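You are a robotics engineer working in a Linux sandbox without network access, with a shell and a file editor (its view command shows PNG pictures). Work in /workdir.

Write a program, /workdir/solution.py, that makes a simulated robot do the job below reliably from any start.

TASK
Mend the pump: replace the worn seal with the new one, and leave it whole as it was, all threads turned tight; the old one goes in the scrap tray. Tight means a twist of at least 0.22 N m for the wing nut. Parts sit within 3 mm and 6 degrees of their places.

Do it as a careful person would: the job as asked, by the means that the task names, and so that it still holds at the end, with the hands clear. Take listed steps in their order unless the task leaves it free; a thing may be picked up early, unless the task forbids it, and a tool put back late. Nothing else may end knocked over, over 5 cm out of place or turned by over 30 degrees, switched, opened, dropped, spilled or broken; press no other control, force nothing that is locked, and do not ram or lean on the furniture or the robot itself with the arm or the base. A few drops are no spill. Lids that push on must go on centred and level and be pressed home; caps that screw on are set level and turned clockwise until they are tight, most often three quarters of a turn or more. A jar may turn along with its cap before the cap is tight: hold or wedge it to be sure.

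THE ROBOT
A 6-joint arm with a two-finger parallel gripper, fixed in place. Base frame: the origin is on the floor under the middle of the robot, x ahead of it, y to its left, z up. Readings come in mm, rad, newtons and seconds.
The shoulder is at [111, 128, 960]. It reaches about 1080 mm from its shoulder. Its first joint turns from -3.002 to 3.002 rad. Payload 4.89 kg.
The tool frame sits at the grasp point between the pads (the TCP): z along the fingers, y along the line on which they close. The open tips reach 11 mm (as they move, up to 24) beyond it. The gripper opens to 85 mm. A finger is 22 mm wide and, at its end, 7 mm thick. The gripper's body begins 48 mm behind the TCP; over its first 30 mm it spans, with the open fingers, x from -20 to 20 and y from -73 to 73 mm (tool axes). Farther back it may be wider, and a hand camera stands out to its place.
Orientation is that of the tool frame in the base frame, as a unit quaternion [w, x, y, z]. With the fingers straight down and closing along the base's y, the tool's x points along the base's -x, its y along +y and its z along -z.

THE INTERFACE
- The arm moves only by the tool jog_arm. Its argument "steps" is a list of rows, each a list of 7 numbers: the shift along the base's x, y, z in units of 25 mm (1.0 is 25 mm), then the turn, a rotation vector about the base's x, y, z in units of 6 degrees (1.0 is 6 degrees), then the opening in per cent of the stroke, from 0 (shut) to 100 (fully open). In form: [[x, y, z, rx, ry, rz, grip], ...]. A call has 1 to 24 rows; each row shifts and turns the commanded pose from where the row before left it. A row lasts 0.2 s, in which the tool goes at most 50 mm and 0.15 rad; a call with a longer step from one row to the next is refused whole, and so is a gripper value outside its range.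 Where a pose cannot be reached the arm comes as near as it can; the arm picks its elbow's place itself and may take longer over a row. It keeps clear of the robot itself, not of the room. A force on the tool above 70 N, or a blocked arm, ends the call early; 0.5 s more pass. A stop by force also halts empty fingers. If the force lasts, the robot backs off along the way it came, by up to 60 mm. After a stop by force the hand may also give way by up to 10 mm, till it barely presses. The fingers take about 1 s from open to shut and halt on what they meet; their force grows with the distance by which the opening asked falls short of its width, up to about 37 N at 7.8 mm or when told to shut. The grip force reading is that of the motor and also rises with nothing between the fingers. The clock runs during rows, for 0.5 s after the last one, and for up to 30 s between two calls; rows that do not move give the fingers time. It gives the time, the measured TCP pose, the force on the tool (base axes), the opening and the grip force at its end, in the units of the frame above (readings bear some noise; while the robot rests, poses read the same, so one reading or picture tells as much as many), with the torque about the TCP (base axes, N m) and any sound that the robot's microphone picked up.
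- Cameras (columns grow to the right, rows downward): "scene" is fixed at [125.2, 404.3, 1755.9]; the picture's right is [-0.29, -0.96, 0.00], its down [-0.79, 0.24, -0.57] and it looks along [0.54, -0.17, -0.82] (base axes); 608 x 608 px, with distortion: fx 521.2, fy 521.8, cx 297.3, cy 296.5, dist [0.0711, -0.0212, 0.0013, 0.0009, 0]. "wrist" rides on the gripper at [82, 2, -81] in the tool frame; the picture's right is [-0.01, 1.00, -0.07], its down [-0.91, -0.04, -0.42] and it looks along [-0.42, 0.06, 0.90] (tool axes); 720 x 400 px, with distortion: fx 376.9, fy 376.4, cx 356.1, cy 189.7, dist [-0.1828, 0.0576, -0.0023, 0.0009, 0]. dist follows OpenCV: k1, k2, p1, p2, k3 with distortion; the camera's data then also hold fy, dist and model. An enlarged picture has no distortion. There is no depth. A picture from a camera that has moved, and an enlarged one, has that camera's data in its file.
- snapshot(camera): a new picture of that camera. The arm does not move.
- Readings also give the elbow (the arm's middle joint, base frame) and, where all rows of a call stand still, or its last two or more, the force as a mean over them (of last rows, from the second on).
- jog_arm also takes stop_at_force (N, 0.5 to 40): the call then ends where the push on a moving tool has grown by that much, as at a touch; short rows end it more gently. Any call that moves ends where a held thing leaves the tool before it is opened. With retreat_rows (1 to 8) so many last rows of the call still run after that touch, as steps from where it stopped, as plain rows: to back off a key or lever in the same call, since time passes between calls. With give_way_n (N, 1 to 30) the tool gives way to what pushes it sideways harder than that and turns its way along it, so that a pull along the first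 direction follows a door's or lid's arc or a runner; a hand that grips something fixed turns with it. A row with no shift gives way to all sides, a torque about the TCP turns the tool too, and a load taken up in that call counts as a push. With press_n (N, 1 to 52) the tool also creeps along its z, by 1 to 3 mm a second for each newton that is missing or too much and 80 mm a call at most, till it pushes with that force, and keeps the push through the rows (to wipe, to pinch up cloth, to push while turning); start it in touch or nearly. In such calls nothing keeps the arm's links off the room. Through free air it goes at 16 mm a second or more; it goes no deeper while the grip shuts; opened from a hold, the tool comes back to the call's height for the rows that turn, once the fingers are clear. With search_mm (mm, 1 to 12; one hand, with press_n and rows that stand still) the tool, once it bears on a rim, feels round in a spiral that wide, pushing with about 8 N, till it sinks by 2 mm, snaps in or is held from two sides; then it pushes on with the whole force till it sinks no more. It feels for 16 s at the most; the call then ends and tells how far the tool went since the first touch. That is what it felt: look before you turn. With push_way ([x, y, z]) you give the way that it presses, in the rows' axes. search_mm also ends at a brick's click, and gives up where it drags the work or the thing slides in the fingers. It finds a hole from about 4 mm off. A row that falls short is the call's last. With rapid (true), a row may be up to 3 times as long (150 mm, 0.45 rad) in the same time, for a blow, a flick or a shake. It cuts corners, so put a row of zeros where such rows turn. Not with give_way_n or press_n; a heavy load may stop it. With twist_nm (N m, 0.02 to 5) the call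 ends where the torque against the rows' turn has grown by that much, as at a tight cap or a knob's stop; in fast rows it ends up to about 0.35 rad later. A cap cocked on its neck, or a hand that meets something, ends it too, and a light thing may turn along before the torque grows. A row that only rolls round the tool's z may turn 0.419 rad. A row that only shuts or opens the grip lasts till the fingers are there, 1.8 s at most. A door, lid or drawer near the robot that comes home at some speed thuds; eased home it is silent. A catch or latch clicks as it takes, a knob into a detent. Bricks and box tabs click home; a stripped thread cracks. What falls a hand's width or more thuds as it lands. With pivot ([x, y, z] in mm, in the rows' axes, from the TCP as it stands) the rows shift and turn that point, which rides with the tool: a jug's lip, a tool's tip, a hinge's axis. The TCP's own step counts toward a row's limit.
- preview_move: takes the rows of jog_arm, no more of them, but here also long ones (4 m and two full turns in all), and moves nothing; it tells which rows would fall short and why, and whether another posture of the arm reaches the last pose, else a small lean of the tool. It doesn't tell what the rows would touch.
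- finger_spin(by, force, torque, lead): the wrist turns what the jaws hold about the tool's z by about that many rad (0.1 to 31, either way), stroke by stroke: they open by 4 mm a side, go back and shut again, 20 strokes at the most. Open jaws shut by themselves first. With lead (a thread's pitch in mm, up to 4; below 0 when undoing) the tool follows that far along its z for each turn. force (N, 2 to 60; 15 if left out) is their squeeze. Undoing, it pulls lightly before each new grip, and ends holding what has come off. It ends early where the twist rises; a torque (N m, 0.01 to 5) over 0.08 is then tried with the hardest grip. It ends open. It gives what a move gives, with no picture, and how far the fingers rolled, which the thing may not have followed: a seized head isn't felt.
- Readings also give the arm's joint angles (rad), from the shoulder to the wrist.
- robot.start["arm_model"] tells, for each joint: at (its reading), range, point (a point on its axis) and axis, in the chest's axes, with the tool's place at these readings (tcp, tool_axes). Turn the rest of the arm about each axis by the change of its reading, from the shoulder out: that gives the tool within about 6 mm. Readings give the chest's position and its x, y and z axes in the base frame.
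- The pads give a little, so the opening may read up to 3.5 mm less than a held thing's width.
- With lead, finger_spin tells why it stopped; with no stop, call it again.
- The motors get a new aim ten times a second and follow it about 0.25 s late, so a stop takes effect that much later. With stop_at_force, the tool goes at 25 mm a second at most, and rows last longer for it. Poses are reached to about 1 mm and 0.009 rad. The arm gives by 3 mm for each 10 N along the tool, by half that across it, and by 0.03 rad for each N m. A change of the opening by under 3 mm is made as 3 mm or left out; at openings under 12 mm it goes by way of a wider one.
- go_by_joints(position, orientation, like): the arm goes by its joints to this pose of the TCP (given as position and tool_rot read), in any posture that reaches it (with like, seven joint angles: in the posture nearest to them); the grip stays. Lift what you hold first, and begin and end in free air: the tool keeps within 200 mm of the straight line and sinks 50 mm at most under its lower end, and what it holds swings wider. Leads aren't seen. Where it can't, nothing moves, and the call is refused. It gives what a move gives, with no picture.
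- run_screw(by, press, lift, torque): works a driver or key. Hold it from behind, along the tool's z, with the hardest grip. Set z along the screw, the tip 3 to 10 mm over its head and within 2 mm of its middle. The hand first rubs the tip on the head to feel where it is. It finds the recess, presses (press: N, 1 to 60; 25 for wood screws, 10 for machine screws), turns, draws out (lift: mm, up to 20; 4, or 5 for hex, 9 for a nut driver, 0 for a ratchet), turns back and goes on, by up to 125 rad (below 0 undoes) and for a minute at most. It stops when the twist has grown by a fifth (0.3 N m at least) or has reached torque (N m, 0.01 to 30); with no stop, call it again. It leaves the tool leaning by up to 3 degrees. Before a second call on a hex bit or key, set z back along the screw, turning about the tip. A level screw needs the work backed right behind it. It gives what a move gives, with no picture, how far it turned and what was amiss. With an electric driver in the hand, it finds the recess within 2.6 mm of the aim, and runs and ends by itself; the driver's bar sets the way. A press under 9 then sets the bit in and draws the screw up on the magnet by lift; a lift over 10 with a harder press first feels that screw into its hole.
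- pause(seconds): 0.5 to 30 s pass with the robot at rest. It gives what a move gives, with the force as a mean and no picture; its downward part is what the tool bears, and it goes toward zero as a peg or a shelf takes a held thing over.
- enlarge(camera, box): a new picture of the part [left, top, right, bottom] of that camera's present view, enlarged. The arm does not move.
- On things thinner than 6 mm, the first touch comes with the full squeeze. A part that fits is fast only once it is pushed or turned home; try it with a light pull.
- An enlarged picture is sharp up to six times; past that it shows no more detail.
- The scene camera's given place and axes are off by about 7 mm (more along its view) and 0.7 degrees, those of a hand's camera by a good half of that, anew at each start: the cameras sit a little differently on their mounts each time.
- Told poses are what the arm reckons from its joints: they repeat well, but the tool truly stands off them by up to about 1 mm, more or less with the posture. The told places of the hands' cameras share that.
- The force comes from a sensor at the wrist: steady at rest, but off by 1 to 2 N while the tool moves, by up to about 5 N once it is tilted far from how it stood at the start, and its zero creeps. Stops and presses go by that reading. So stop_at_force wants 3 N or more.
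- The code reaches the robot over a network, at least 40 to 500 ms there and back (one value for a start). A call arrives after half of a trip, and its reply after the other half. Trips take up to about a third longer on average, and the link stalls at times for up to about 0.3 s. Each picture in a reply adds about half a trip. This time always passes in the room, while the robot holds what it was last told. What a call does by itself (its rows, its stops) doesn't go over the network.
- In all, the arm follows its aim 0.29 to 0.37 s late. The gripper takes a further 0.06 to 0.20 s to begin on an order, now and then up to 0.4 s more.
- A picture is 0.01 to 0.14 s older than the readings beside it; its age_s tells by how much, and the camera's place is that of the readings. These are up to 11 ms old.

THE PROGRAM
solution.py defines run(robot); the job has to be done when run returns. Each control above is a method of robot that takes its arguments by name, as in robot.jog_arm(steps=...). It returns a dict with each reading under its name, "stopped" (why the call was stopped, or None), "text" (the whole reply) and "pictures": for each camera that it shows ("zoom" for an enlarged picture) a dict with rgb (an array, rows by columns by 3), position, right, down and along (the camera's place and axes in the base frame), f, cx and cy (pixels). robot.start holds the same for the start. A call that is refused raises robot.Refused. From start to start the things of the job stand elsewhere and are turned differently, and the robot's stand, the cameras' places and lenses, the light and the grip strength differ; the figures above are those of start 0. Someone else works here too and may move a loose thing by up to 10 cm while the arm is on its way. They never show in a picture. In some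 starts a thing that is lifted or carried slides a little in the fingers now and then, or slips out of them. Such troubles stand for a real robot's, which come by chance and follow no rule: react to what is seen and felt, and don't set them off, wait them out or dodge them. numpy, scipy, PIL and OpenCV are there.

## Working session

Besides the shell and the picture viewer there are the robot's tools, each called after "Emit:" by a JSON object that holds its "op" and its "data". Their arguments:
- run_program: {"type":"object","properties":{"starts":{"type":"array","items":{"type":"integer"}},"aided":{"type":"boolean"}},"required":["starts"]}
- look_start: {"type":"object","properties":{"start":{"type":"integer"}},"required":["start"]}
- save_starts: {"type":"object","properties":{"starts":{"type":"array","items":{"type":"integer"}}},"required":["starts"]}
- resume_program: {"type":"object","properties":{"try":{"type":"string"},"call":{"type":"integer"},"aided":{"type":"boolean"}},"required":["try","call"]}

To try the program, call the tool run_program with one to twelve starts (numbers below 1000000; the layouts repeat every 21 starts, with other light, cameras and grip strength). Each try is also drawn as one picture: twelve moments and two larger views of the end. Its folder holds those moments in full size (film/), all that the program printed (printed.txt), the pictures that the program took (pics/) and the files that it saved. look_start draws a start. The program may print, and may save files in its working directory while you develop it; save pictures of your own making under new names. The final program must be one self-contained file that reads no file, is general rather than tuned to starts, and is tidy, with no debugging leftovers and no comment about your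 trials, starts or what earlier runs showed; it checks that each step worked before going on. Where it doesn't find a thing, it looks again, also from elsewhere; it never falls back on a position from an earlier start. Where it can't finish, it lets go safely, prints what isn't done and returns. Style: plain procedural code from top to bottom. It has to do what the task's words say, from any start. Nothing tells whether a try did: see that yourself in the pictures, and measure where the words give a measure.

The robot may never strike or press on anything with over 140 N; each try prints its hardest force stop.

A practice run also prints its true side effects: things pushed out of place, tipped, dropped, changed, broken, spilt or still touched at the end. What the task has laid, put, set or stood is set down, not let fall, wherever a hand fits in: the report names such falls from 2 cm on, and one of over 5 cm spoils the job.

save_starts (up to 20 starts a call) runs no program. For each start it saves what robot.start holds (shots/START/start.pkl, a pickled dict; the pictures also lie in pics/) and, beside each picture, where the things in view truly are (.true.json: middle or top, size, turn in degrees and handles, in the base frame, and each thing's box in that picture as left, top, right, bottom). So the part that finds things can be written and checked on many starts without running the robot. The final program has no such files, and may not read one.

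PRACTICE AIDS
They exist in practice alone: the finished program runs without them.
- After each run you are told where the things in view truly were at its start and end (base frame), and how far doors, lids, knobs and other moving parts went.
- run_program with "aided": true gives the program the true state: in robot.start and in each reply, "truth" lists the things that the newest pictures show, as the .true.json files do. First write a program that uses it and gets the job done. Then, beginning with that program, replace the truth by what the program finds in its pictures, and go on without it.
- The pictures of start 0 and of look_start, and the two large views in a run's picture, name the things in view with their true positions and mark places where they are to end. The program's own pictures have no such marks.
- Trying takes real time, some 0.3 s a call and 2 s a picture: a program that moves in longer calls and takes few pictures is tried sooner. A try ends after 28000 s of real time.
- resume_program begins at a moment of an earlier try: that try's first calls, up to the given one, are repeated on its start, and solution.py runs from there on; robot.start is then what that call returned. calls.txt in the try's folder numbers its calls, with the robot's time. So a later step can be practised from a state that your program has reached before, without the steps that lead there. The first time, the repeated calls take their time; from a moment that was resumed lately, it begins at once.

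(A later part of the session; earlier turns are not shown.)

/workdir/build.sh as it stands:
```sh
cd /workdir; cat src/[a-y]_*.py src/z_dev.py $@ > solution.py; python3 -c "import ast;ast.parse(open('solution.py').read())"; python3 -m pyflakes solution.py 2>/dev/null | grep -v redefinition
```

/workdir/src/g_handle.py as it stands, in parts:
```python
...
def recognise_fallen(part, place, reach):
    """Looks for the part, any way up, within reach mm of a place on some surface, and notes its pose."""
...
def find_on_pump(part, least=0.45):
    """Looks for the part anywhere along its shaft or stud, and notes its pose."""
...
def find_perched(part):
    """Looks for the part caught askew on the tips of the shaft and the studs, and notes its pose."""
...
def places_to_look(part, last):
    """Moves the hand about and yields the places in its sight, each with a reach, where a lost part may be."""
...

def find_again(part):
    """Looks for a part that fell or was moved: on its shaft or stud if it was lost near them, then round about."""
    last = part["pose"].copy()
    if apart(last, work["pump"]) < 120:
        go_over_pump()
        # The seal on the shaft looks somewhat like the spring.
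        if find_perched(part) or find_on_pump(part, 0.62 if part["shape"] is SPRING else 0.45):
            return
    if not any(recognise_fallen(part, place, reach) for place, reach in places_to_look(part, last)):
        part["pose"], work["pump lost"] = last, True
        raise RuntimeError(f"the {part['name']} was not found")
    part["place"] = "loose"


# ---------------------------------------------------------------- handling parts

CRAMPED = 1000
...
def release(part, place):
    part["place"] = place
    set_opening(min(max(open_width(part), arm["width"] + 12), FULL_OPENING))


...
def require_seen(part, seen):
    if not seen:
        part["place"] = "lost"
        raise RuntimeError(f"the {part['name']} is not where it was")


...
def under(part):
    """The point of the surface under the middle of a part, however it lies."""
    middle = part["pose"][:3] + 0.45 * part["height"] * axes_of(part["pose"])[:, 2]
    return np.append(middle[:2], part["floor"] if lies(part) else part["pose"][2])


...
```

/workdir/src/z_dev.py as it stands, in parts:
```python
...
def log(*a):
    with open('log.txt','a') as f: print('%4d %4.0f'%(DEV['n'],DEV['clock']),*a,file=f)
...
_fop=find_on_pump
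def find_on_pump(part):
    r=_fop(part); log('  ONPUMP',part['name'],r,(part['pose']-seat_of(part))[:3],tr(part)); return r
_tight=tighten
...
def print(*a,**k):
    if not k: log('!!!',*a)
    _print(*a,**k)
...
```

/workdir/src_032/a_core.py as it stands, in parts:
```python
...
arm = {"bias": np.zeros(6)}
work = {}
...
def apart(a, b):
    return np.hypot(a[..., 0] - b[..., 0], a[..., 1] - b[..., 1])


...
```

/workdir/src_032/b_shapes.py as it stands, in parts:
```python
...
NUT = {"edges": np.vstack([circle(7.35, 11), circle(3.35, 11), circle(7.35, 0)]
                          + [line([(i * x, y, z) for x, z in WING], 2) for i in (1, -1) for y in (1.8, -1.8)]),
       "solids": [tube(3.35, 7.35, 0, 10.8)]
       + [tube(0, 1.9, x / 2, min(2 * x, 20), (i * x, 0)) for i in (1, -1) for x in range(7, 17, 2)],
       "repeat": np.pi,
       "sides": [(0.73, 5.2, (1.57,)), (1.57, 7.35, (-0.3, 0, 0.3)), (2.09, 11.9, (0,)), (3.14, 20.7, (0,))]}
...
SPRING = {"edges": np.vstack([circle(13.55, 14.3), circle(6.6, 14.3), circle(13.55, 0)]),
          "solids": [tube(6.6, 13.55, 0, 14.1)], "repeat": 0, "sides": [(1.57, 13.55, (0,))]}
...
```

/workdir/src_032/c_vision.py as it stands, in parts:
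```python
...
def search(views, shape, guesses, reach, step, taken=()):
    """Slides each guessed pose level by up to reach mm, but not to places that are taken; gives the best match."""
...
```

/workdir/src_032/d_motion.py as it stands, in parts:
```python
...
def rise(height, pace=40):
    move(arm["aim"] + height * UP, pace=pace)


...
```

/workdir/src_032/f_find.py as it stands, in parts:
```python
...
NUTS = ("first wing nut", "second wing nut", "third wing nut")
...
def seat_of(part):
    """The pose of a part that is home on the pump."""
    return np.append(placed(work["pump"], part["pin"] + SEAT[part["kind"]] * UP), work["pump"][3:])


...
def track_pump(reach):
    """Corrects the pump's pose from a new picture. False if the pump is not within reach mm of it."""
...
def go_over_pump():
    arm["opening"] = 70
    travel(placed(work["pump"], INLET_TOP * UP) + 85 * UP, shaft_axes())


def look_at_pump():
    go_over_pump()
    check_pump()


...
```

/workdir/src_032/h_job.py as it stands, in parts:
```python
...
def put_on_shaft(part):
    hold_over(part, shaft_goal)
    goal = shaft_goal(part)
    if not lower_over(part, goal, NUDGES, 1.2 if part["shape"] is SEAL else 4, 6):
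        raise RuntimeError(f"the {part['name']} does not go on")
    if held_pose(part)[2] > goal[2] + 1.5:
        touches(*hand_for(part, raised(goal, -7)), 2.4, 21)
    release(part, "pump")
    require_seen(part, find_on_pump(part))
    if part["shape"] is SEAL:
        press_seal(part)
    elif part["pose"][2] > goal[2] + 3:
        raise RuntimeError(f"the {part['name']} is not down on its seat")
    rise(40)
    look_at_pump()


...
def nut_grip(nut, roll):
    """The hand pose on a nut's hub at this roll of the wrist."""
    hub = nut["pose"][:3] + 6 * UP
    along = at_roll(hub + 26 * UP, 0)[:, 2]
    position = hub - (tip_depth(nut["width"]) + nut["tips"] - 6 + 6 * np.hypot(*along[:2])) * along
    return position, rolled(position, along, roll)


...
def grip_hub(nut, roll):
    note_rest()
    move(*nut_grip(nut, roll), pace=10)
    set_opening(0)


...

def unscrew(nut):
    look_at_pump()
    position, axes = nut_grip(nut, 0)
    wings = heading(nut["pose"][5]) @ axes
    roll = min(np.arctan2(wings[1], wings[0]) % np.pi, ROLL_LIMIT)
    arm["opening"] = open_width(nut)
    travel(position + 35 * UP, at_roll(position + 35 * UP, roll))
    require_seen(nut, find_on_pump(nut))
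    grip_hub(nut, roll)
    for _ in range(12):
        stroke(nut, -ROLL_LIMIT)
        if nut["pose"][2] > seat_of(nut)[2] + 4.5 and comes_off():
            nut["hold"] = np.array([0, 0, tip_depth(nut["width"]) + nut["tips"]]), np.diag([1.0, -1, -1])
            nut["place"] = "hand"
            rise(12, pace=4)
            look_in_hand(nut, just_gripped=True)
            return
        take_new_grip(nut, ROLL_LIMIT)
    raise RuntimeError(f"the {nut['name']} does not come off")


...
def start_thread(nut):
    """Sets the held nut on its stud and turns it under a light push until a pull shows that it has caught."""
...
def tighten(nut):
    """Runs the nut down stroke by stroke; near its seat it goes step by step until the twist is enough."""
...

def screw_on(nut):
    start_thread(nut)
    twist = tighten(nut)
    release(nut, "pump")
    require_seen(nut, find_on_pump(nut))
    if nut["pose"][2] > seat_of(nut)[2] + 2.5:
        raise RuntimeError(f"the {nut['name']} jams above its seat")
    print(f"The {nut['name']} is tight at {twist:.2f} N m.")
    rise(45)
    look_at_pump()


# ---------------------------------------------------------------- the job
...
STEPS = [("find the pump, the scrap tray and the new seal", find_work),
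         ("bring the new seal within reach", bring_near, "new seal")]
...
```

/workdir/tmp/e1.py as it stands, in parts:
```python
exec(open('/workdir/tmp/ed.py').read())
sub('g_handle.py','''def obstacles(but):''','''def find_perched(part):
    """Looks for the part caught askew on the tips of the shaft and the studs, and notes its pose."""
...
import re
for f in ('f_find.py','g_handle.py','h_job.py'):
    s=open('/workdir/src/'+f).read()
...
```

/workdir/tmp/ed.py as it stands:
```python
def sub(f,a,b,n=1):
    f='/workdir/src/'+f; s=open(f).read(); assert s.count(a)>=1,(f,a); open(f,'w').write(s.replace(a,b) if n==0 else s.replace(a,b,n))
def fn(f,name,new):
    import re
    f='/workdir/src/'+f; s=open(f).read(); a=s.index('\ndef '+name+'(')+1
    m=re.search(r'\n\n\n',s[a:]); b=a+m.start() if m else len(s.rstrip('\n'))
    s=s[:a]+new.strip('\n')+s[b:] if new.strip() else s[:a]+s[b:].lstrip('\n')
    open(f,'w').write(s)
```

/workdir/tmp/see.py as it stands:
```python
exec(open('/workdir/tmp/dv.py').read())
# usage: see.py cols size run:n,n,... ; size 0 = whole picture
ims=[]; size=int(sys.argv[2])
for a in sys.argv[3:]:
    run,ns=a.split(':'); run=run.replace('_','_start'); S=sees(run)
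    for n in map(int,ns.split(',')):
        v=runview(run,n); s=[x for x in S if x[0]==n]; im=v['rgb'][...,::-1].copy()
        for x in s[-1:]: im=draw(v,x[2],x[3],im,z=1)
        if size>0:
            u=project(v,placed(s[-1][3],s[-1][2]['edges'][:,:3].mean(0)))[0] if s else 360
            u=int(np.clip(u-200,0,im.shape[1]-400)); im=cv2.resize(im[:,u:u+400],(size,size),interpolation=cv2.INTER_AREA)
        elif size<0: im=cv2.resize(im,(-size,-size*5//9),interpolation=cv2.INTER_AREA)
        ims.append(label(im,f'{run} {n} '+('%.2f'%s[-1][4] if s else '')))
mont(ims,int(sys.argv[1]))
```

Emit:
{"op": "run_program", "data": {"starts": [210016], "aided": true}}

```text
start 210016: the program ran to its end; ended at 1107 s after 586 calls; force stops 0; side effects: none; picture: runs/035_start210016/film.png
truly, at the start (base frame, mm): pool pump motor middle [812.0, -249.0, 832.0], turned -119.0 degrees; new seal middle [784.0, -598.0, 753.0], turned -74.0 degrees; pump casing middle [805.0, -244.0, 898.0], turned -119.0 degrees; wing nut middle [859.0, -275.0, 922.0], turned -18.0 degrees; wing nut middle [808.0, -190.0, 922.0], turned -46.0 degrees; wing nut middle [760.0, -276.0, 920.0], turned -119.0 degrees; tray top [918.0, -54.0, 748.0], turned -90.0 degrees
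truly, at the end (base frame, mm): pool pump motor middle [812.0, -248.0, 832.0], turned -120.0 degrees; brass impeller middle [809.0, -246.0, 899.0], turned -119.0 degrees; pump casing middle [806.0, -244.0, 898.0], turned -120.0 degrees; wing nut middle [744.0, -393.0, 754.0], turned 105.0 degrees; wing nut middle [773.0, -37.0, 754.0], turned -45.0 degrees; wing nut middle [760.0, -275.0, 920.0], turned -39.0 degrees; worn seal middle [918.0, -55.0, 755.0], turned -105.0 degrees; tray top [918.0, -54.0, 748.0], turned -90.0 degrees; scrap tray middle [918.0, -54.0, 757.0], turned -90.0 degrees; seal card middle [801.0, -589.0, 745.0], turned -126.0 degrees
truly, parts that move: white mailer right inner wall turns from 90 (shut) to 0 (open) degrees: 0 at the start, 0 to 0 on the way, 0 at the end; white mailer right wall top turns from 90 (shut) to 0 (open) degrees: 0 at the start, 0 to 0 on the way, 0 at the end; white mailer right outer wall turns from 90 (shut) to 0 (open) degrees: 0 at the start, 0 to 0 on the way, 0 at the end; white mailer right front ear turns from 90 (shut) to 0 (open) degrees: -0 at the start, -0 to -0 on the way, -0 at the end; white mailer right back ear turns from 90 (shut) to 0 (open) degrees: 0 at the start, 0 to 0 on the way, 0 at the end
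While trying to fit the new seal: the new seal is not where it was.
While trying to fit and tighten the third wing nut: the third wing nut is not where it was.
While trying to fit and tighten the third wing nut: the third wing nut slipped out of the fingers.
While trying to fit and tighten the third wing nut: the third wing nut slipped out of the fingers.
                 ~~~~~~~~~~~~^^^^^^^^^^^^^^^^^^^^^^^^^^^^^^^^^^^^^^^^^^^^^^^^^
TypeError: find_on_pump() takes 1 positional argument but 2 were given
```

```bash
cd /workdir && sed -i 's/^def find_on_pump(part):$/def find_on_pump(part,*a):/; s/r=_fop(part);/r=_fop(part,*a);/' src/z_dev.py; tmp/D 035_210016 0 900; grep -B3 'slipped out' runs/035_start210016/log.txt | sed -E 's/ +/ /g' | cut -c1-150; echo /workdir/runs/035_start210016/ck13.pkl > tmp/resume.txt; cat > tmp/x_r.py <<'E'
del STEPS[14:]
_restore=restore
def restore(robot):
    i=_restore(robot); arm['aim']=arm['position']; arm['aim_axes']=arm['axes']; arm['opening']=arm['width']
    n=work['parts'][NUTS[2]]; n['place']='lost'; n['pose'][:2]=800,-180
    return i
E
sh build.sh tmp/x_r.py
```

```text
302  the new seal is not where it was.
307  found new seal [732.7 -70.2 745.5] 0 ([733, -70, 751.0], -63, 0, 744.0)
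558  the third is not where it was.
568  GRIP[ 762.6 -271.3 945.8] ln 0.2 rl 1.2 w 31.6
569  the third slipped out of the fingers.
577  found third [ 760.5 -268.6 915.7] 0 ([760, -272, 920.0], -30, 0, 911.0)
580  GRIP[ 760.1 -269.1 942.2] ln 0.0 rl 0.9 w 27.5
581  the third slipped out of the fingers.
586  ~~~~~~~~~~~~^^^^^^^^^^^^^^^^^^^^^^^^^^^^^^^^^^^^^^^^^^^^^^^^^
 567 1074 reaches<touches<touches [ 761.4 -271. 945.4] ln 0.2 rl 1.20 F [0.2, -0.4, 0.0] T [0.03, 0.0, -0.02] w 48.1 
 568 1075 set_opening<rearrange<take [ 762.6 -271.3 945.8] ln 0.2 rl 1.20 F [2.69, -0.98, -0.02] T [0.09, 0.07, 0.02] w 31.6 
 569 1077 reaches<move<rise [ 761.4 -271.5 975.6] ln 0.1 rl 1.20 F [-0.1, -0.4, -0.4] T [0.05, -0.02, -0.04] w 0.0 stopped in row 3: the held thing le
 569 1077 !!! While trying to fit and tighten the third wing nut: the third wing nut slipped out of the fingers.
--
 579 1096 reaches<touches<touches [ 761.2 -269. 942.1] ln 0.2 rl 0.94 F [0.4, -0.2, -0.1] T [0.03, 0.03, 0.0] w 48.3 
 580 1098 set_opening<rearrange<take [ 760.1 -269.1 942.2] ln 0.0 rl 0.93 F [-1.4, -0.14, 0.4] T [0.06, 0.11, 0.17] w 27.5 
 581 1099 reaches<move<rise [ 760.9 -268.7 971.2] ln 0.0 rl 0.94 F [0.2, -0.1, -0.3] T [-0.01, 0.01, -0.02] w 0.0 stopped in row 3: the held thing lef
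 581 1099 !!! While trying to fit and tighten the third wing nut: the third wing nut slipped out of the fingers.
```

Emit:
{"op": "resume_program", "data": {"try": "033_start210016", "call": 612, "aided": true}}

```text
start 210016: the program ran to its end; ended at 1350 s after 119 calls; force stops 0; side effects: none; picture: runs/036_start210016/film.png
truly, at the start (base frame, mm): pool pump motor middle [812.0, -249.0, 832.0], turned -119.0 degrees; new seal middle [784.0, -598.0, 753.0], turned -74.0 degrees; pump casing middle [805.0, -244.0, 898.0], turned -119.0 degrees; wing nut middle [859.0, -275.0, 922.0], turned -18.0 degrees; wing nut middle [808.0, -190.0, 922.0], turned -46.0 degrees; wing nut middle [760.0, -276.0, 920.0], turned -119.0 degrees; tray top [918.0, -54.0, 748.0], turned -90.0 degrees
truly, at the end (base frame, mm): pool pump motor middle [812.0, -249.0, 832.0], turned -119.0 degrees; brass impeller middle [809.0, -247.0, 899.0], turned -119.0 degrees; pump casing middle [806.0, -244.0, 898.0], turned -119.0 degrees; wing nut middle [744.0, -392.0, 754.0], turned 105.0 degrees; wing nut middle [784.0, -461.0, 754.0], turned -60.0 degrees; wing nut middle [760.0, -276.0, 920.0], turned 5.0 degrees; worn seal middle [919.0, -53.0, 755.0], turned -105.0 degrees; tray top [918.0, -54.0, 748.0], turned -90.0 degrees; scrap tray middle [918.0, -54.0, 757.0], turned -90.0 degrees; seal card middle [801.0, -589.0, 745.0], turned -126.0 degrees
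The third wing nut is tight at 0.41 N m.
The pump is mended.
```

```bash
cd /workdir && tmp/L 035_210016 554 578 150 | grep -v 'reaches<'; python3 tmp/see.py 4 320 035_210016:558,561,566,573
```

```text
 554 1050 turn_nut<tighten [762.4 -274.1 937.5] ln 0.3 rl 0.14 F [-0.9,-0.2,-0.3] T [0.04,-0.09,0.25] w 12.7 
 555 1051 turn_nut<tighten [762.4 -274.1 937.5] ln 0.2 rl 0.24 F [-0.2,-0.4,0.0] T [0.03,0.07,0.29] w 12.7 
 556 1052 turn_nut<tighten [762.4 -274.1 937.5] ln 0.3 rl 0.34 F [0.2,-0.8,-0.6] T [0.14,0.05,0.36] w 13.2 
 556 1052 TIGHT third wing nut 0.38 est -0.3
 557 1054 set_opening<release [762.6 -274.2 938.1] ln 0.2 rl 0.35 F [0.26,-0.22,-1.2] T [0.01,0.06,-0.01] w 31.3 
 558 1054 SEE find_on_pump<find_on_pump NUT [558] [760.84 -276. 912.74] [0. 0. -2.65] k 0.940 sup 0.37
 558 1054 ONPUMP third wing nut False [1.31 2.1 -0.27] ([762.0,-274.0,920.0],-28.0,0,911.0)
 558 1054 !!! While trying to fit and tighten the third wing nut: the third wing nut is not where it was.
 562 1060 CERT NUT 562 [760.36 -270.44 918.7 ] tilt 8 cert 0.64
 565 1067 CERT NUT 565 [763.24 -269.75 918.7 ] tilt 0 cert 0.46
 565 1067 CERT NUT 565 [766.35 -262.12 930.44] tilt 122 cert 0.36
 568 1075 set_opening<rearrange [762.6 -271.3 945.8] ln 0.2 rl 1.20 F [2.69,-0.98,-0.02] T [0.09,0.07,0.02] w 31.6 
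 569 1077 !!! While trying to fit and tighten the third wing nut: the third wing nut slipped out of the fingers.
 570 1078 set_opening<clear_hand [761.4 -271.5 975.9] ln 0.1 rl 1.20 F [0.33,-0.33,-0.41] T [0.0,-0.01,-0.05] w 16.7 
 574 1084 CERT NUT 574 [759.6 -269.75 915.76] tilt 4 cert 0.65
 577 1091 CERT NUT 577 [760.5 -268.61 915.76] tilt 0 cert 0.56
 577 1091 CERT NUT 577 [760.5 -268.61 915.76] tilt 0 cert 0.56
 577 1091 !!! found third wing nut [760.5 -268.61 915.76] 0 ([760.0,-272.0,920.0],-30.0,0,911.0)Traceback (most recent call last):
  File "/workdir/tmp/see.py", line 7, in <module>
    v=runview(run,n); s=[x for x in S if x[0]==n]; im=v['rgb'][...,::-1].copy()
  File "<string>", line 43, in runview
FileNotFoundError: [Errno 2] No such file or directory: '/workdir/runs/035_start210016/v/561.pkl'
```

View /workdir/tmp/m.png

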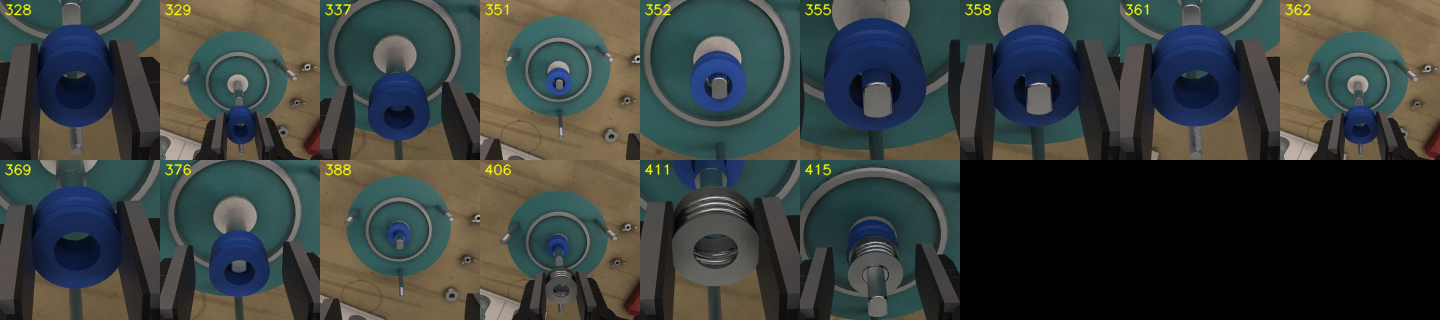

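```bash
cd /workdir && python3 - <<'E'
exec(open('/workdir/tmp/ed.py').read())
sub('h_job.py','''def unscrew(nut):
    look_at_pump()
    position, axes = nut_grip(nut, 0)
''','''def inspect_nut(nut):
    """Measures the pump afresh, then the nut on its stud from just above. Gives the roll that lines up with its wings."""
    look_at_pump()
    position, axes = nut_grip(nut, 0)
''')
sub('h_job.py','''    require_seen(nut, find_on_pump(nut))
    grip_hub(nut, roll)
    for _ in range(12):''','''    require_seen(nut, find_on_pump(nut))
    return roll


def unscrew(nut):
    grip_hub(nut, inspect_nut(nut))
    for _ in range(12):''')
fn('h_job.py','screw_on','''
def screw_on(nut):
    start_thread(nut)
    twist = tighten(nut)
    release(nut, "pump")
    rise(45)
    nut["pose"][:3] = seat_of(nut)[:3]
    inspect_nut(nut)
    if nut["pose"][2] > seat_of(nut)[2] + 2.5:
        raise RuntimeError(f"the {nut['name']} jams above its seat")
    print(f"The {nut['name']} is tight at {twist:.2f} N m.")
''')
sub('h_job.py','''else 4, 6):
        raise RuntimeError''','''else 4, 6):
        work["pump lost"] = True
        raise RuntimeError''')
fn('g_handle.py','find_again','''
def find_again(part):
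    """Looks for a part that fell or was moved: on its shaft or stud if it was lost near them, then round about."""
    last = part["pose"].copy()
    if apart(last, work["pump"]) < 120:
        go_over_pump()
        track_pump(5)
        # The seal on the shaft looks somewhat like the spring, and a nut on its thread like one on the stud's tip.
        least = 0.62 if part["shape"] is SPRING else 0.45
        if (part["shape"] is not NUT and find_perched(part)) or find_on_pump(part, least):
            return
    if not any(recognise_fallen(part, place, reach) for place, reach in places_to_look(part, last)):
        part["pose"], work["pump lost"] = last, True
        raise RuntimeError(f"the {part['name']} was not found")
    part["place"] = "pump" if np.linalg.norm(under(part) - seat_of(part)[:3]) < 5 else "loose"
''')
E
sed -n '/^def inspect_nut/,/^def stud_goal/p' src/h_job.py | head -32; grep -h 'ONPUMP.*nut' runs/02[56]*/log.txt runs/031*/log.txt | python3 -c "
import sys,re,numpy as np
print(len(sys.stdin.readlines()))"; python3 - <<'E'
import glob,re,numpy as np,pickle
E=[]
for f in glob.glob('/workdir/runs/02[156]*/log.txt')+glob.glob('/workdir/runs/031*/log.txt'):
    L=open(f).read().split('\n')
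    for a,b in zip(L,L[1:]):
        if 'find_on_pump<unscrew' in a:
            z=float(re.search(r'\] \[\s*\S+\s+\S+\s+([\d.]+)',a)[1]); t=re.search(r'([\d.]+)\)$',b.strip())
            if t: E.append(z-float(t[1]))
print('height error from the inspect view',len(E),np.percentile(E,[0,5,50,95,100]).round(1))
E
```

```text
def inspect_nut(nut):
    """Measures the pump afresh, then the nut on its stud from just above. Gives the roll that lines up with its wings."""
    look_at_pump()
    position, axes = nut_grip(nut, 0)
    wings = heading(nut["pose"][5]) @ axes
    roll = min(np.arctan2(wings[1], wings[0]) % np.pi, ROLL_LIMIT)
    arm["opening"] = open_width(nut)
    travel(position + 35 * UP, at_roll(position + 35 * UP, roll))
    require_seen(nut, find_on_pump(nut))
    return roll


def unscrew(nut):
    grip_hub(nut, inspect_nut(nut))
    for _ in range(12):
        stroke(nut, -ROLL_LIMIT)
        if nut["pose"][2] > seat_of(nut)[2] + 4.5 and comes_off():
            nut["hold"] = np.array([0, 0, tip_depth(nut["width"]) + nut["tips"]]), np.diag([1.0, -1, -1])
            nut["place"] = "hand"
            rise(12, pace=4)
            look_in_hand(nut, just_gripped=True)
            return
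        take_new_grip(nut, ROLL_LIMIT)
    raise RuntimeError(f"the {nut['name']} does not come off")


def stud_goal(nut):
200
height error from the inspect view 128 [-0.9 -0.5  0.4  1.6  2. ]
```

```bash
cd /workdir && python3 - <<'E'
exec(open('/workdir/tmp/ed.py').read())
sub('h_job.py','''seat_of(nut)[2] + 2.5:
        raise RuntimeError(f"the {nut['name']} jams''','''seat_of(nut)[2] + 3.5:
        raise RuntimeError(f"the {nut['name']} jams''')
sub('h_job.py','"""Measures the pump afresh, then the nut on its stud from just above. Gives the roll that lines up with its wings."""','"""Measures the pump afresh, then the nut on its stud from just above. Gives the roll in line with its wings."""')
E
sh build.sh; grep -c find_on_pump solution.py
```

```text
7
```

Emit:
{"op": "run_program", "data": {"starts": [210016,70,71,72,73,74,75,76,77,78,79,81], "aided": true}}

```text
start 210016: the program ran to its end; ended at 1500 s after 805 calls; force stops 0; side effects: none; picture: runs/037_start210016/film.png
truly, at the start (base frame, mm): pool pump motor middle [812.0, -249.0, 832.0], turned -119.0 degrees; new seal middle [784.0, -598.0, 753.0], turned -74.0 degrees; pump casing middle [805.0, -244.0, 898.0], turned -119.0 degrees; wing nut middle [859.0, -275.0, 922.0], turned -18.0 degrees; wing nut middle [808.0, -190.0, 922.0], turned -46.0 degrees; wing nut middle [760.0, -276.0, 920.0], turned -119.0 degrees; tray top [918.0, -54.0, 748.0], turned -90.0 degrees
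truly, at the end (base frame, mm): pool pump motor middle [812.0, -249.0, 832.0], turned -119.0 degrees; pump casing middle [805.0, -245.0, 898.0], turned -119.0 degrees; wing nut middle [859.0, -275.0, 920.0], turned 20.0 degrees; wing nut middle [808.0, -190.0, 921.0], turned 48.0 degrees; wing nut middle [760.0, -277.0, 920.0], turned 1.0 degrees; worn seal middle [919.0, -54.0, 755.0], turned -113.0 degrees; tray top [918.0, -54.0, 748.0], turned -90.0 degrees; scrap tray middle [918.0, -54.0, 757.0], turned -90.0 degrees; bearing box middle [800.0, 245.0, 752.0], turned -73.0 degrees
truly, parts that move: white mailer right inner wall turns from 90 (shut) to 0 (open) degrees: 0 at the start, 0 to 0 on the way, 0 at the end; white mailer right wall top turns from 90 (shut) to 0 (open) degrees: 0 at the start, 0 to 0 on the way, 0 at the end; white mailer right outer wall turns from 90 (shut) to 0 (open) degrees: 0 at the start, 0 to 0 on the way, 0 at the end; white mailer right front ear turns from 90 (shut) to 0 (open) degrees: -0 at the start, -0 to -0 on the way, -0 at the end; white mailer right back ear turns from 90 (shut) to 0 (open) degrees: 0 at the start, 0 to 0 on the way, 0 at the end
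While trying to put the worn seal in the scrap tray: the worn seal slipped out of the fingers.
While trying to fit the casing: the casing slipped out of the fingers.
While trying to fit and tighten the third wing nut: the third wing nut slipped out of the fingers.
The third wing nut is tight at 0.37 N m.
The second wing nut is tight at 0.38 N m.
The first wing nut is tight at 0.44 N m.
The pump is mended.

start 70: the program ran to its end; ended at 1402 s after 733 calls; force stops 0; side effects: none; picture: runs/037_start70/film.png
truly, at the start (base frame, mm): pool pump motor middle [805.0, 197.0, 833.0], turned 3.0 degrees; new seal middle [963.0, 15.0, 754.0], turned -72.0 degrees; pump casing middle [805.0, 188.0, 899.0], turned 3.0 degrees; wing nut middle [802.0, 250.0, 922.0], turned 167.0 degrees; wing nut middle [756.0, 162.0, 923.0], turned 59.0 degrees; wing nut middle [856.0, 167.0, 923.0], turned 18.0 degrees; tray top [676.0, 460.0, 749.0], turned -63.0 degrees
truly, at the end (base frame, mm): pool pump motor middle [805.0, 197.0, 833.0], turned 3.0 degrees; pump casing middle [806.0, 188.0, 899.0], turned 2.0 degrees; wing nut middle [802.0, 251.0, 922.0], turned -133.0 degrees; wing nut middle [757.0, 162.0, 922.0], turned -158.0 degrees; wing nut middle [856.0, 167.0, 922.0], turned 166.0 degrees; worn seal middle [676.0, 459.0, 756.0], turned -48.0 degrees; tray top [676.0, 460.0, 749.0], turned -63.0 degrees; scrap tray middle [676.0, 460.0, 757.0], turned -63.0 degrees; bearing box middle [386.0, 613.0, 753.0], turned -93.0 degrees
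truly, parts that move: white mailer right inner wall turns from 90 (shut) to 0 (open) degrees: 0 at the start, 0 to 0 on the way, 0 at the end; white mailer right wall top turns from 90 (shut) to 0 (open) degrees: 0 at the start, 0 to 0 on the way, 0 at the end; white mailer right outer wall turns from 90 (shut) to 0 (open) degrees: 0 at the start, 0 to 0 on the way, 0 at the end; white mailer right front ear turns from 90 (shut) to 0 (open) degrees: -0 at the start, -0 to -0 on the way, -0 at the end; white mailer right back ear turns from 90 (shut) to 0 (open) degrees: 0 at the start, 0 to 0 on the way, 0 at the end
While trying to fit the impeller: the impeller slipped out of the fingers.
While trying to fit and tighten the third wing nut: the third wing nut sits askew in the fingers.
The third wing nut is tight at 0.44 N m.
The second wing nut is tight at 0.38 N m.
The first wing nut is tight at 0.56 N m.
The pump is mended.

start 71: the program ran to its end; ended at 675 s after 298 calls; force stops 0; side effects: pp impeller was dropped, not set down; picture: runs/037_start71/film.png
truly, at the start (base frame, mm): pool pump motor middle [794.0, -43.0, 839.0], turned -64.0 degrees; new seal middle [991.0, -116.0, 757.0], turned -22.0 degrees; pump casing middle [786.0, -47.0, 907.0], turned -64.0 degrees; wing nut middle [844.0, -19.0, 931.0], turned 56.0 degrees; wing nut middle [742.0, -12.0, 932.0], turned -49.0 degrees; wing nut middle [787.0, -103.0, 930.0], turned -64.0 degrees; tray top [738.0, 338.0, 752.0], turned -61.0 degrees
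truly, at the end (base frame, mm): pool pump motor middle [794.0, -43.0, 839.0], turned -64.0 degrees; new seal middle [787.0, 176.0, 755.0], turned -17.0 degrees; seal spring middle [791.0, -45.0, 890.0], turned -64.0 degrees; brass impeller middle [898.0, -206.0, 767.0], turned 167.0 degrees; pump casing middle [659.0, 526.0, 789.0], turned -64.0 degrees; wing nut middle [856.0, 217.0, 758.0], turned 165.0 degrees; wing nut middle [800.0, 103.0, 758.0], turned -76.0 degrees; wing nut middle [872.0, 288.0, 758.0], turned 14.0 degrees; worn seal middle [791.0, -45.0, 876.0], turned -64.0 degrees; tray top [738.0, 338.0, 752.0], turned -61.0 degrees; seal card middle [975.0, -109.0, 749.0], turned -28.0 degrees; pump leaflet middle [1119.0, 144.0, 878.0], turned -50.0 degrees
truly, parts that move: white mailer right inner wall turns from 90 (shut) to 0 (open) degrees: 0 at the start, 0 to 0 on the way, 0 at the end; white mailer right wall top turns from 90 (shut) to 0 (open) degrees: 0 at the start, 0 to 0 on the way, 0 at the end; white mailer right front ear turns from 90 (shut) to 0 (open) degrees: -0 at the start, -0 to -0 on the way, -0 at the end; white mailer right outer wall turns from 90 (shut) to 0 (open) degrees: 0 at the start, 0 to 0 on the way, 0 at the end; white mailer front wall turns from 90 (shut) to 0 (open) degrees: 0 at the start, 0 to 0 on the way, 0 at the end; white mailer right lid wing turns from 90 (shut) to 0 (open) degrees: 0 at the start, 0 to 0 on the way, 0 at the end; white mailer right back ear turns from 90 (shut) to 0 (open) degrees: 0 at the start, 0 to 0 on the way, 0 at the end
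While trying to take off the impeller: there is no room to put the impeller down.
While trying to take off the impeller: there is no room to put the impeller down.
While trying to take off the impeller: there is no room to put the impeller down.
While trying to take off the impeller: there is no room to put the impeller down.
While trying to take off the impeller: there is no room to put the impeller down.
While trying to take off the impeller: there is no room to put the impeller down.
While trying to take off the impeller: there is no room to put the impeller down.
While trying to take off the impeller: there is no room to put the impeller down.
While trying to take off the impeller: there is no room to put the impeller down.
While trying to take off the impeller: there is no room to put the impeller down.
While trying to get the hand clear: there is no room to put the impeller down.
While trying to get the hand clear: there is no room to put the impeller down.
While trying to get the hand clear: there is no room to put the impeller down.
While trying to get the hand clear: there is no room to put the impeller down.
While trying to get the hand clear: there is no room to put the impeller down.
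While trying to get the hand clear: there is no room to put the impeller down.
While trying to get the hand clear: there is no room to put the impeller down.
While trying to get the hand clear: there is no room to put the impeller down.
While trying to get the hand clear: there is no room to put the impeller down.
While trying to get the hand clear: there is no room to put the impeller down.
Not done: take off the impeller; take off the spring; put the worn seal in the scrap tray; fit the new seal; fit the spring; fit the impeller; fit the casing; fit and tighten the third wing nut; fit and tighten the second wing nut; fit and tighten the first wing nut; make sure that the worn seal is still in the scrap tray.

start 72: the program ran to its end; ended at 1061 s after 642 calls; force stops 0; side effects: none; picture: runs/037_start72/film.png
truly, at the start (base frame, mm): pool pump motor middle [714.0, 405.0, 836.0], turned -89.0 degrees; new seal middle [1000.0, 265.0, 758.0], turned -49.0 degrees; pump casing middle [706.0, 404.0, 901.0], turned -89.0 degrees; wing nut middle [767.0, 406.0, 925.0], turned 84.0 degrees; wing nut middle [682.0, 453.0, 924.0], turned -14.0 degrees; wing nut middle [684.0, 355.0, 925.0], turned 130.0 degrees; tray top [587.0, 604.0, 753.0], turned -30.0 degrees; bearing box middle [276.0, 677.0, 757.0], turned -50.0 degrees
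truly, at the end (base frame, mm): pool pump motor middle [714.0, 405.0, 836.0], turned -89.0 degrees; pump casing middle [706.0, 405.0, 901.0], turned -89.0 degrees; wing nut middle [767.0, 406.0, 923.0], turned -150.0 degrees; wing nut middle [682.0, 453.0, 923.0], turned 42.0 degrees; wing nut middle [684.0, 355.0, 923.0], turned -178.0 degrees; worn seal middle [587.0, 603.0, 760.0], turned -45.0 degrees; tray top [587.0, 604.0, 753.0], turned -30.0 degrees; scrap tray middle [587.0, 604.0, 761.0], turned -30.0 degrees; carbon brush box middle [336.0, 794.0, 758.0], turned -77.0 degrees; bearing box middle [276.0, 677.0, 757.0], turned -50.0 degrees
The third wing nut is tight at 0.38 N m.
The second wing nut is tight at 0.38 N m.
The first wing nut is tight at 0.38 N m.
The pump is mended.

start 73: the program ran to its end; ended at 1453 s after 710 calls; force stops 0; side effects: none; picture: runs/037_start73/film.png
truly, at the start (base frame, mm): pool pump motor middle [667.0, 576.0, 832.0], turned -23.0 degrees; new seal middle [761.0, 489.0, 755.0], turned -151.0 degrees; pump casing middle [664.0, 568.0, 897.0], turned -23.0 degrees; wing nut middle [687.0, 624.0, 920.0], turned -130.0 degrees; wing nut middle [610.0, 566.0, 919.0], turned -23.0 degrees; wing nut middle [699.0, 529.0, 919.0], turned -152.0 degrees; tray top [428.0, 731.0, 750.0], turned -48.0 degrees
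truly, at the end (base frame, mm): pool pump motor middle [667.0, 576.0, 832.0], turned -22.0 degrees; pump casing middle [665.0, 569.0, 897.0], turned -22.0 degrees; wing nut middle [687.0, 625.0, 919.0], turned -25.0 degrees; wing nut middle [611.0, 566.0, 919.0], turned -32.0 degrees; wing nut middle [700.0, 529.0, 919.0], turned 138.0 degrees; worn seal middle [427.0, 732.0, 757.0], turned -29.0 degrees; tray top [428.0, 731.0, 750.0], turned -48.0 degrees; scrap tray middle [428.0, 731.0, 759.0], turned -48.0 degrees; carbon brush box middle [192.0, 937.0, 756.0], turned -33.0 degrees; bearing box middle [80.0, 749.0, 755.0], turned -58.0 degrees
The third wing nut is tight at 0.44 N m.
The second wing nut is tight at 0.43 N m.
The first wing nut is tight at 0.38 N m.
The pump is mended.

start 74: the program ran to its end; ended at 1198 s after 719 calls; force stops 0; side effects: none; picture: runs/037_start74/film.png
truly, at the start (base frame, mm): pool pump motor middle [797.0, 347.0, 831.0], turned -75.0 degrees; new seal middle [855.0, 117.0, 751.0], turned 103.0 degrees; pump casing middle [788.0, 345.0, 898.0], turned -75.0 degrees; wing nut middle [849.0, 361.0, 921.0], turned -75.0 degrees; wing nut middle [752.0, 387.0, 921.0], turned -123.0 degrees; wing nut middle [778.0, 290.0, 921.0], turned -75.0 degrees; tray top [578.0, 557.0, 745.0], turned -38.0 degrees
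truly, at the end (base frame, mm): pool pump motor middle [797.0, 348.0, 831.0], turned -75.0 degrees; pump casing middle [789.0, 346.0, 898.0], turned -75.0 degrees; wing nut middle [850.0, 362.0, 921.0], turned 36.0 degrees; wing nut middle [753.0, 388.0, 921.0], turned 45.0 degrees; wing nut middle [779.0, 291.0, 921.0], turned 0.0 degrees; worn seal middle [576.0, 556.0, 752.0], turned -60.0 degrees; tray top [578.0, 557.0, 745.0], turned -38.0 degrees; scrap tray middle [578.0, 557.0, 753.0], turned -38.0 degrees; carbon brush box middle [391.0, 774.0, 750.0], turned -45.0 degrees; bearing box middle [325.0, 747.0, 764.0], turned -45.0 degrees
truly, parts that move: white mailer right inner wall turns from 90 (shut) to 0 (open) degrees: 0 at the start, 0 to 0 on the way, 0 at the end; white mailer right wall top turns from 90 (shut) to 0 (open) degrees: 0 at the start, 0 to 0 on the way, 0 at the end; white mailer right outer wall turns from 90 (shut) to 0 (open) degrees: 0 at the start, 0 to 0 on the way, 0 at the end; white mailer right front ear turns from 90 (shut) to 0 (open) degrees: -0 at the start, -0 to -0 on the way, -0 at the end; white mailer right back ear turns from 90 (shut) to 0 (open) degrees: 0 at the start, 0 to 0 on the way, 0 at the end; white mailer right lid wing turns from 90 (shut) to 0 (open) degrees: 0 at the start, 0 to 0 on the way, 0 at the end
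While trying to fit the casing: the casing slipped out of the fingers.
The third wing nut is tight at 0.47 N m.
The second wing nut is tight at 0.42 N m.
The first wing nut is tight at 0.40 N m.
The pump is mended.

start 75: the program ran to its end; ended at 1132 s after 708 calls; force stops 0; side effects: none; picture: runs/037_start75/film.png
truly, at the start (base frame, mm): pool pump motor middle [713.0, 358.0, 818.0], turned -114.0 degrees; new seal middle [857.0, 248.0, 744.0], turned 156.0 degrees; pump casing middle [705.0, 361.0, 880.0], turned -114.0 degrees; wing nut middle [759.0, 338.0, 902.0], turned 22.0 degrees; wing nut middle [704.0, 412.0, 902.0], turned -84.0 degrees; wing nut middle [667.0, 327.0, 901.0], turned -114.0 degrees; tray top [500.0, 639.0, 739.0], turned -41.0 degrees
truly, at the end (base frame, mm): pool pump motor middle [713.0, 358.0, 818.0], turned -114.0 degrees; pump casing middle [707.0, 361.0, 880.0], turned -114.0 degrees; wing nut middle [759.0, 337.0, 901.0], turned -177.0 degrees; wing nut middle [705.0, 412.0, 901.0], turned -4.0 degrees; wing nut middle [667.0, 328.0, 901.0], turned -18.0 degrees; worn seal middle [501.0, 638.0, 746.0], turned -45.0 degrees; tray top [500.0, 639.0, 739.0], turned -41.0 degrees; scrap tray middle [500.0, 639.0, 748.0], turned -41.0 degrees; carbon brush box middle [260.0, 903.0, 744.0], turned 9.0 degrees
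The third wing nut is tight at 0.46 N m.
The second wing nut is tight at 0.38 N m.
The first wing nut is tight at 0.39 N m.
The pump is mended.

start 76: the program ran to its end; ended at 1366 s after 721 calls; force stops 0; side effects: none; picture: runs/037_start76/film.png
truly, at the start (base frame, mm): pool pump motor middle [763.0, 230.0, 833.0], turned -45.0 degrees; new seal middle [1097.0, 88.0, 758.0], turned 43.0 degrees; pump casing middle [757.0, 224.0, 897.0], turned -45.0 degrees; wing nut middle [799.0, 266.0, 918.0], turned -45.0 degrees; wing nut middle [708.0, 242.0, 918.0], turned -45.0 degrees; wing nut middle [774.0, 174.0, 918.0], turned -45.0 degrees; tray top [649.0, 499.0, 754.0], turned -30.0 degrees
truly, at the end (base frame, mm): pool pump motor middle [763.0, 230.0, 833.0], turned -45.0 degrees; pump casing middle [758.0, 225.0, 896.0], turned -45.0 degrees; wing nut middle [800.0, 266.0, 918.0], turned 63.0 degrees; wing nut middle [708.0, 242.0, 918.0], turned 62.0 degrees; wing nut middle [775.0, 175.0, 918.0], turned -35.0 degrees; worn seal middle [649.0, 500.0, 760.0], turned -60.0 degrees; tray top [649.0, 499.0, 754.0], turned -30.0 degrees; scrap tray middle [649.0, 499.0, 762.0], turned -30.0 degrees; bearing box middle [351.0, 609.0, 758.0], turned -31.0 degrees
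truly, parts that move: white mailer right inner wall turns from 90 (shut) to 0 (open) degrees: 0 at the start, 0 to 0 on the way, 0 at the end; white mailer right wall top turns from 90 (shut) to 0 (open) degrees: 0 at the start, 0 to 0 on the way, 0 at the end; white mailer right outer wall turns from 90 (shut) to 0 (open) degrees: 0 at the start, 0 to 0 on the way, 0 at the end; white mailer right back ear turns from 90 (shut) to 0 (open) degrees: 0 at the start, 0 to 0 on the way, 0 at the end; white mailer right front ear turns from 90 (shut) to 0 (open) degrees: -0 at the start, -0 to -0 on the way, -0 at the end; white mailer right lid wing turns from 90 (shut) to 0 (open) degrees: 0 at the start, 0 to 0 on the way, 0 at the end
The third wing nut is tight at 0.41 N m.
The second wing nut is tight at 0.37 N m.
The first wing nut is tight at 0.41 N m.
The pump is mended.

start 77: the program ran to its end; ended at 1196 s after 684 calls; force stops 0; side effects: none; picture: runs/037_start77/film.png
truly, at the start (base frame, mm): pool pump motor middle [767.0, 447.0, 823.0], turned -123.0 degrees; new seal middle [892.0, 237.0, 745.0], turned -47.0 degrees; pump casing middle [760.0, 452.0, 888.0], turned -123.0 degrees; wing nut middle [811.0, 418.0, 912.0], turned 55.0 degrees; wing nut middle [767.0, 505.0, 910.0], turned -123.0 degrees; wing nut middle [713.0, 424.0, 910.0], turned -123.0 degrees; tray top [618.0, 591.0, 740.0], turned -55.0 degrees
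truly, at the end (base frame, mm): pool pump motor middle [768.0, 446.0, 823.0], turned -125.0 degrees; pump casing middle [761.0, 450.0, 888.0], turned -125.0 degrees; wing nut middle [811.0, 415.0, 910.0], turned -171.0 degrees; wing nut middle [770.0, 504.0, 910.0], turned 48.0 degrees; wing nut middle [714.0, 424.0, 910.0], turned 21.0 degrees; worn seal middle [619.0, 591.0, 747.0], turned -60.0 degrees; tray top [618.0, 591.0, 740.0], turned -55.0 degrees; scrap tray middle [618.0, 591.0, 748.0], turned -55.0 degrees; carbon brush box middle [422.0, 791.0, 745.0], turned -48.0 degrees; bearing box middle [272.0, 726.0, 745.0], turned -70.0 degrees
truly, parts that move: white mailer right inner wall turns from 90 (shut) to 0 (open) degrees: 0 at the start, 0 to 0 on the way, 0 at the end; white mailer right wall top turns from 90 (shut) to 0 (open) degrees: 0 at the start, 0 to 0 on the way, 0 at the end; white mailer right outer wall turns from 90 (shut) to 0 (open) degrees: 0 at the start, 0 to 0 on the way, 0 at the end; white mailer right front ear turns from 90 (shut) to 0 (open) degrees: -0 at the start, -0 to -0 on the way, -0 at the end; white mailer right back ear turns from 90 (shut) to 0 (open) degrees: 0 at the start, 0 to 0 on the way, 0 at the end
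The third wing nut is tight at 0.37 N m.
The second wing nut is tight at 0.41 N m.
The first wing nut is tight at 0.41 N m.
The pump is mended.

start 78: the program ran to its end; ended at 1488 s after 685 calls; force stops 0; side effects: none; picture: runs/037_start78/film.png
truly, at the start (base frame, mm): pool pump motor middle [791.0, -22.0, 831.0], turned 4.0 degrees; new seal middle [1009.0, -6.0, 746.0], turned -100.0 degrees; pump casing middle [792.0, -31.0, 901.0], turned 4.0 degrees; wing nut middle [788.0, 35.0, 927.0], turned 33.0 degrees; wing nut middle [741.0, -60.0, 928.0], turned 19.0 degrees; wing nut middle [847.0, -53.0, 927.0], turned 147.0 degrees; tray top [721.0, 380.0, 741.0], turned -77.0 degrees
truly, at the end (base frame, mm): pool pump motor middle [792.0, -21.0, 831.0], turned 4.0 degrees; pump casing middle [794.0, -30.0, 901.0], turned 4.0 degrees; wing nut middle [788.0, 36.0, 926.0], turned -117.0 degrees; wing nut middle [742.0, -60.0, 926.0], turned -143.0 degrees; wing nut middle [848.0, -52.0, 926.0], turned -150.0 degrees; worn seal middle [722.0, 379.0, 748.0], turned 105.0 degrees; tray top [721.0, 380.0, 741.0], turned -77.0 degrees; scrap tray middle [721.0, 380.0, 749.0], turned -77.0 degrees; bearing box middle [482.0, 582.0, 746.0], turned -113.0 degrees
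truly, parts that move: white mailer right inner wall turns from 90 (shut) to 0 (open) degrees: 0 at the start, 0 to 0 on the way, 0 at the end; white mailer right wall top turns from 90 (shut) to 0 (open) degrees: 0 at the start, 0 to 0 on the way, 0 at the end; white mailer right outer wall turns from 90 (shut) to 0 (open) degrees: 0 at the start, 0 to 0 on the way, 0 at the end; white mailer right back ear turns from 90 (shut) to 0 (open) degrees: 0 at the start, 0 to 0 on the way, 0 at the end; white mailer right front ear turns from 90 (shut) to 0 (open) degrees: -0 at the start, -0 to -0 on the way, -0 at the end; white mailer right lid wing turns from 90 (shut) to 0 (open) degrees: 0 at the start, 0 to 0 on the way, 0 at the end
The third wing nut is tight at 0.38 N m.
The second wing nut is tight at 0.38 N m.
The first wing nut is tight at 0.41 N m.
The pump is mended.

start 79: the program ran to its end; ended at 1213 s after 683 calls; force stops 0; side effects: none; picture: runs/037_start79/film.png
truly, at the start (base frame, mm): pool pump motor middle [812.0, -248.0, 832.0], turned -119.0 degrees; new seal middle [784.0, -598.0, 753.0], turned -74.0 degrees; pump casing middle [805.0, -244.0, 898.0], turned -119.0 degrees; wing nut middle [859.0, -274.0, 922.0], turned -18.0 degrees; wing nut middle [808.0, -189.0, 922.0], turned -46.0 degrees; wing nut middle [760.0, -276.0, 920.0], turned -119.0 degrees; tray top [918.0, -53.0, 748.0], turned -90.0 degrees
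truly, at the end (base frame, mm): pool pump motor middle [812.0, -248.0, 832.0], turned -119.0 degrees; brass impeller middle [810.0, -246.0, 899.0], turned -119.0 degrees; pump casing middle [801.0, 97.0, 784.0], turned 90.0 degrees; wing nut middle [744.0, -400.0, 754.0], turned 119.0 degrees; wing nut middle [772.0, -32.0, 754.0], turned -30.0 degrees; wing nut middle [780.0, -472.0, 754.0], turned -60.0 degrees; worn seal middle [918.0, -54.0, 755.0], turned -105.0 degrees; tray top [918.0, -53.0, 748.0], turned -90.0 degrees; bearing box middle [800.0, 246.0, 752.0], turned -73.0 degrees; scrap tray middle [918.0, -53.0, 757.0], turned -90.0 degrees; carbon brush box middle [913.0, 325.0, 753.0], turned -68.0 degrees; white mailer right inner wall middle [830.0, 405.0, 746.0], turned to 0.0 degrees (shut 90.0, open 0.0); white mailer right wall top middle [833.0, 439.0, 746.0], turned to 0.0 degrees (shut 90.0, open 0.0); white mailer right outer wall middle [835.0, 474.0, 746.0], turned to 0.0 degrees (shut 90.0, open 0.0)
truly, parts that move: white mailer right inner wall turns from 90 (shut) to 0 (open) degrees: 0 at the start, 0 to 0 on the way, 0 at the end; white mailer right wall top turns from 90 (shut) to 0 (open) degrees: 0 at the start, 0 to 0 on the way, 0 at the end; white mailer right outer wall turns from 90 (shut) to 0 (open) degrees: 0 at the start, 0 to 0 on the way, 0 at the end; white mailer right front ear turns from 90 (shut) to 0 (open) degrees: -0 at the start, -0 to -0 on the way, -0 at the end; white mailer right back ear turns from 90 (shut) to 0 (open) degrees: 0 at the start, 0 to 0 on the way, 0 at the end
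While trying to fit the impeller: the impeller slipped out of the fingers.
While trying to fit the casing: the casing sits askew in the fingers.
While trying to fit the casing: the pump was not felt under the casing where it should be.
While trying to fit the casing: the pump was not felt under the casing where it should be.
While trying to fit the casing: the pump was not felt under the casing where it should be.
While trying to fit the casing: the pump was not felt under the casing where it should be.
While trying to fit the casing: the pump was not felt under the casing where it should be.
While trying to fit the casing: the pump was not felt under the casing where it should be.
While trying to fit the casing: the pump was not felt under the casing where it should be.
While trying to fit the casing: the casing slipped out of the fingers.
While trying to fit the casing: the pump was not felt under the casing where it should be.
Not done: fit the casing; fit and tighten the third wing nut; fit and tighten the second wing nut; fit and tighten the first wing nut; make sure that the worn seal is still in the scrap tray.

start 81: the program ran to its end; ended at 1170 s after 760 calls; force stops 0; side effects: none; picture: runs/037_start81/film.png
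truly, at the start (base frame, mm): pool pump motor middle [826.0, -194.0, 822.0], turned -86.0 degrees; new seal middle [871.0, -408.0, 746.0], turned -63.0 degrees; pump casing middle [817.0, -195.0, 886.0], turned -86.0 degrees; wing nut middle [878.0, -191.0, 909.0], turned 137.0 degrees; wing nut middle [792.0, -148.0, 908.0], turned 2.0 degrees; wing nut middle [798.0, -244.0, 908.0], turned -86.0 degrees; tray top [905.0, 142.0, 741.0], turned -99.0 degrees
truly, at the end (base frame, mm): pool pump motor middle [826.0, -195.0, 822.0], turned -86.0 degrees; pump casing middle [818.0, -196.0, 886.0], turned -85.0 degrees; wing nut middle [878.0, -191.0, 908.0], turned -117.0 degrees; wing nut middle [792.0, -149.0, 908.0], turned -133.0 degrees; wing nut middle [798.0, -245.0, 908.0], turned 8.0 degrees; worn seal middle [905.0, 142.0, 748.0], turned -90.0 degrees; tray top [905.0, 142.0, 741.0], turned -99.0 degrees; scrap tray middle [905.0, 142.0, 749.0], turned -99.0 degrees; carbon brush box middle [792.0, 456.0, 746.0], turned -102.0 degrees
While trying to take off the first wing nut: the first wing nut slipped out of the fingers.
While trying to take off the casing: the casing slipped out of the fingers.
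While trying to take off the impeller: the impeller slipped out of the fingers.
While trying to fit the impeller: the impeller slipped out of the fingers.
The third wing nut is tight at 0.38 N m.
While trying to fit and tighten the second wing nut: the second wing nut is not where it was.
The second wing nut is tight at 0.40 N m.
The first wing nut is tight at 0.45 N m.
The pump is mended.
```

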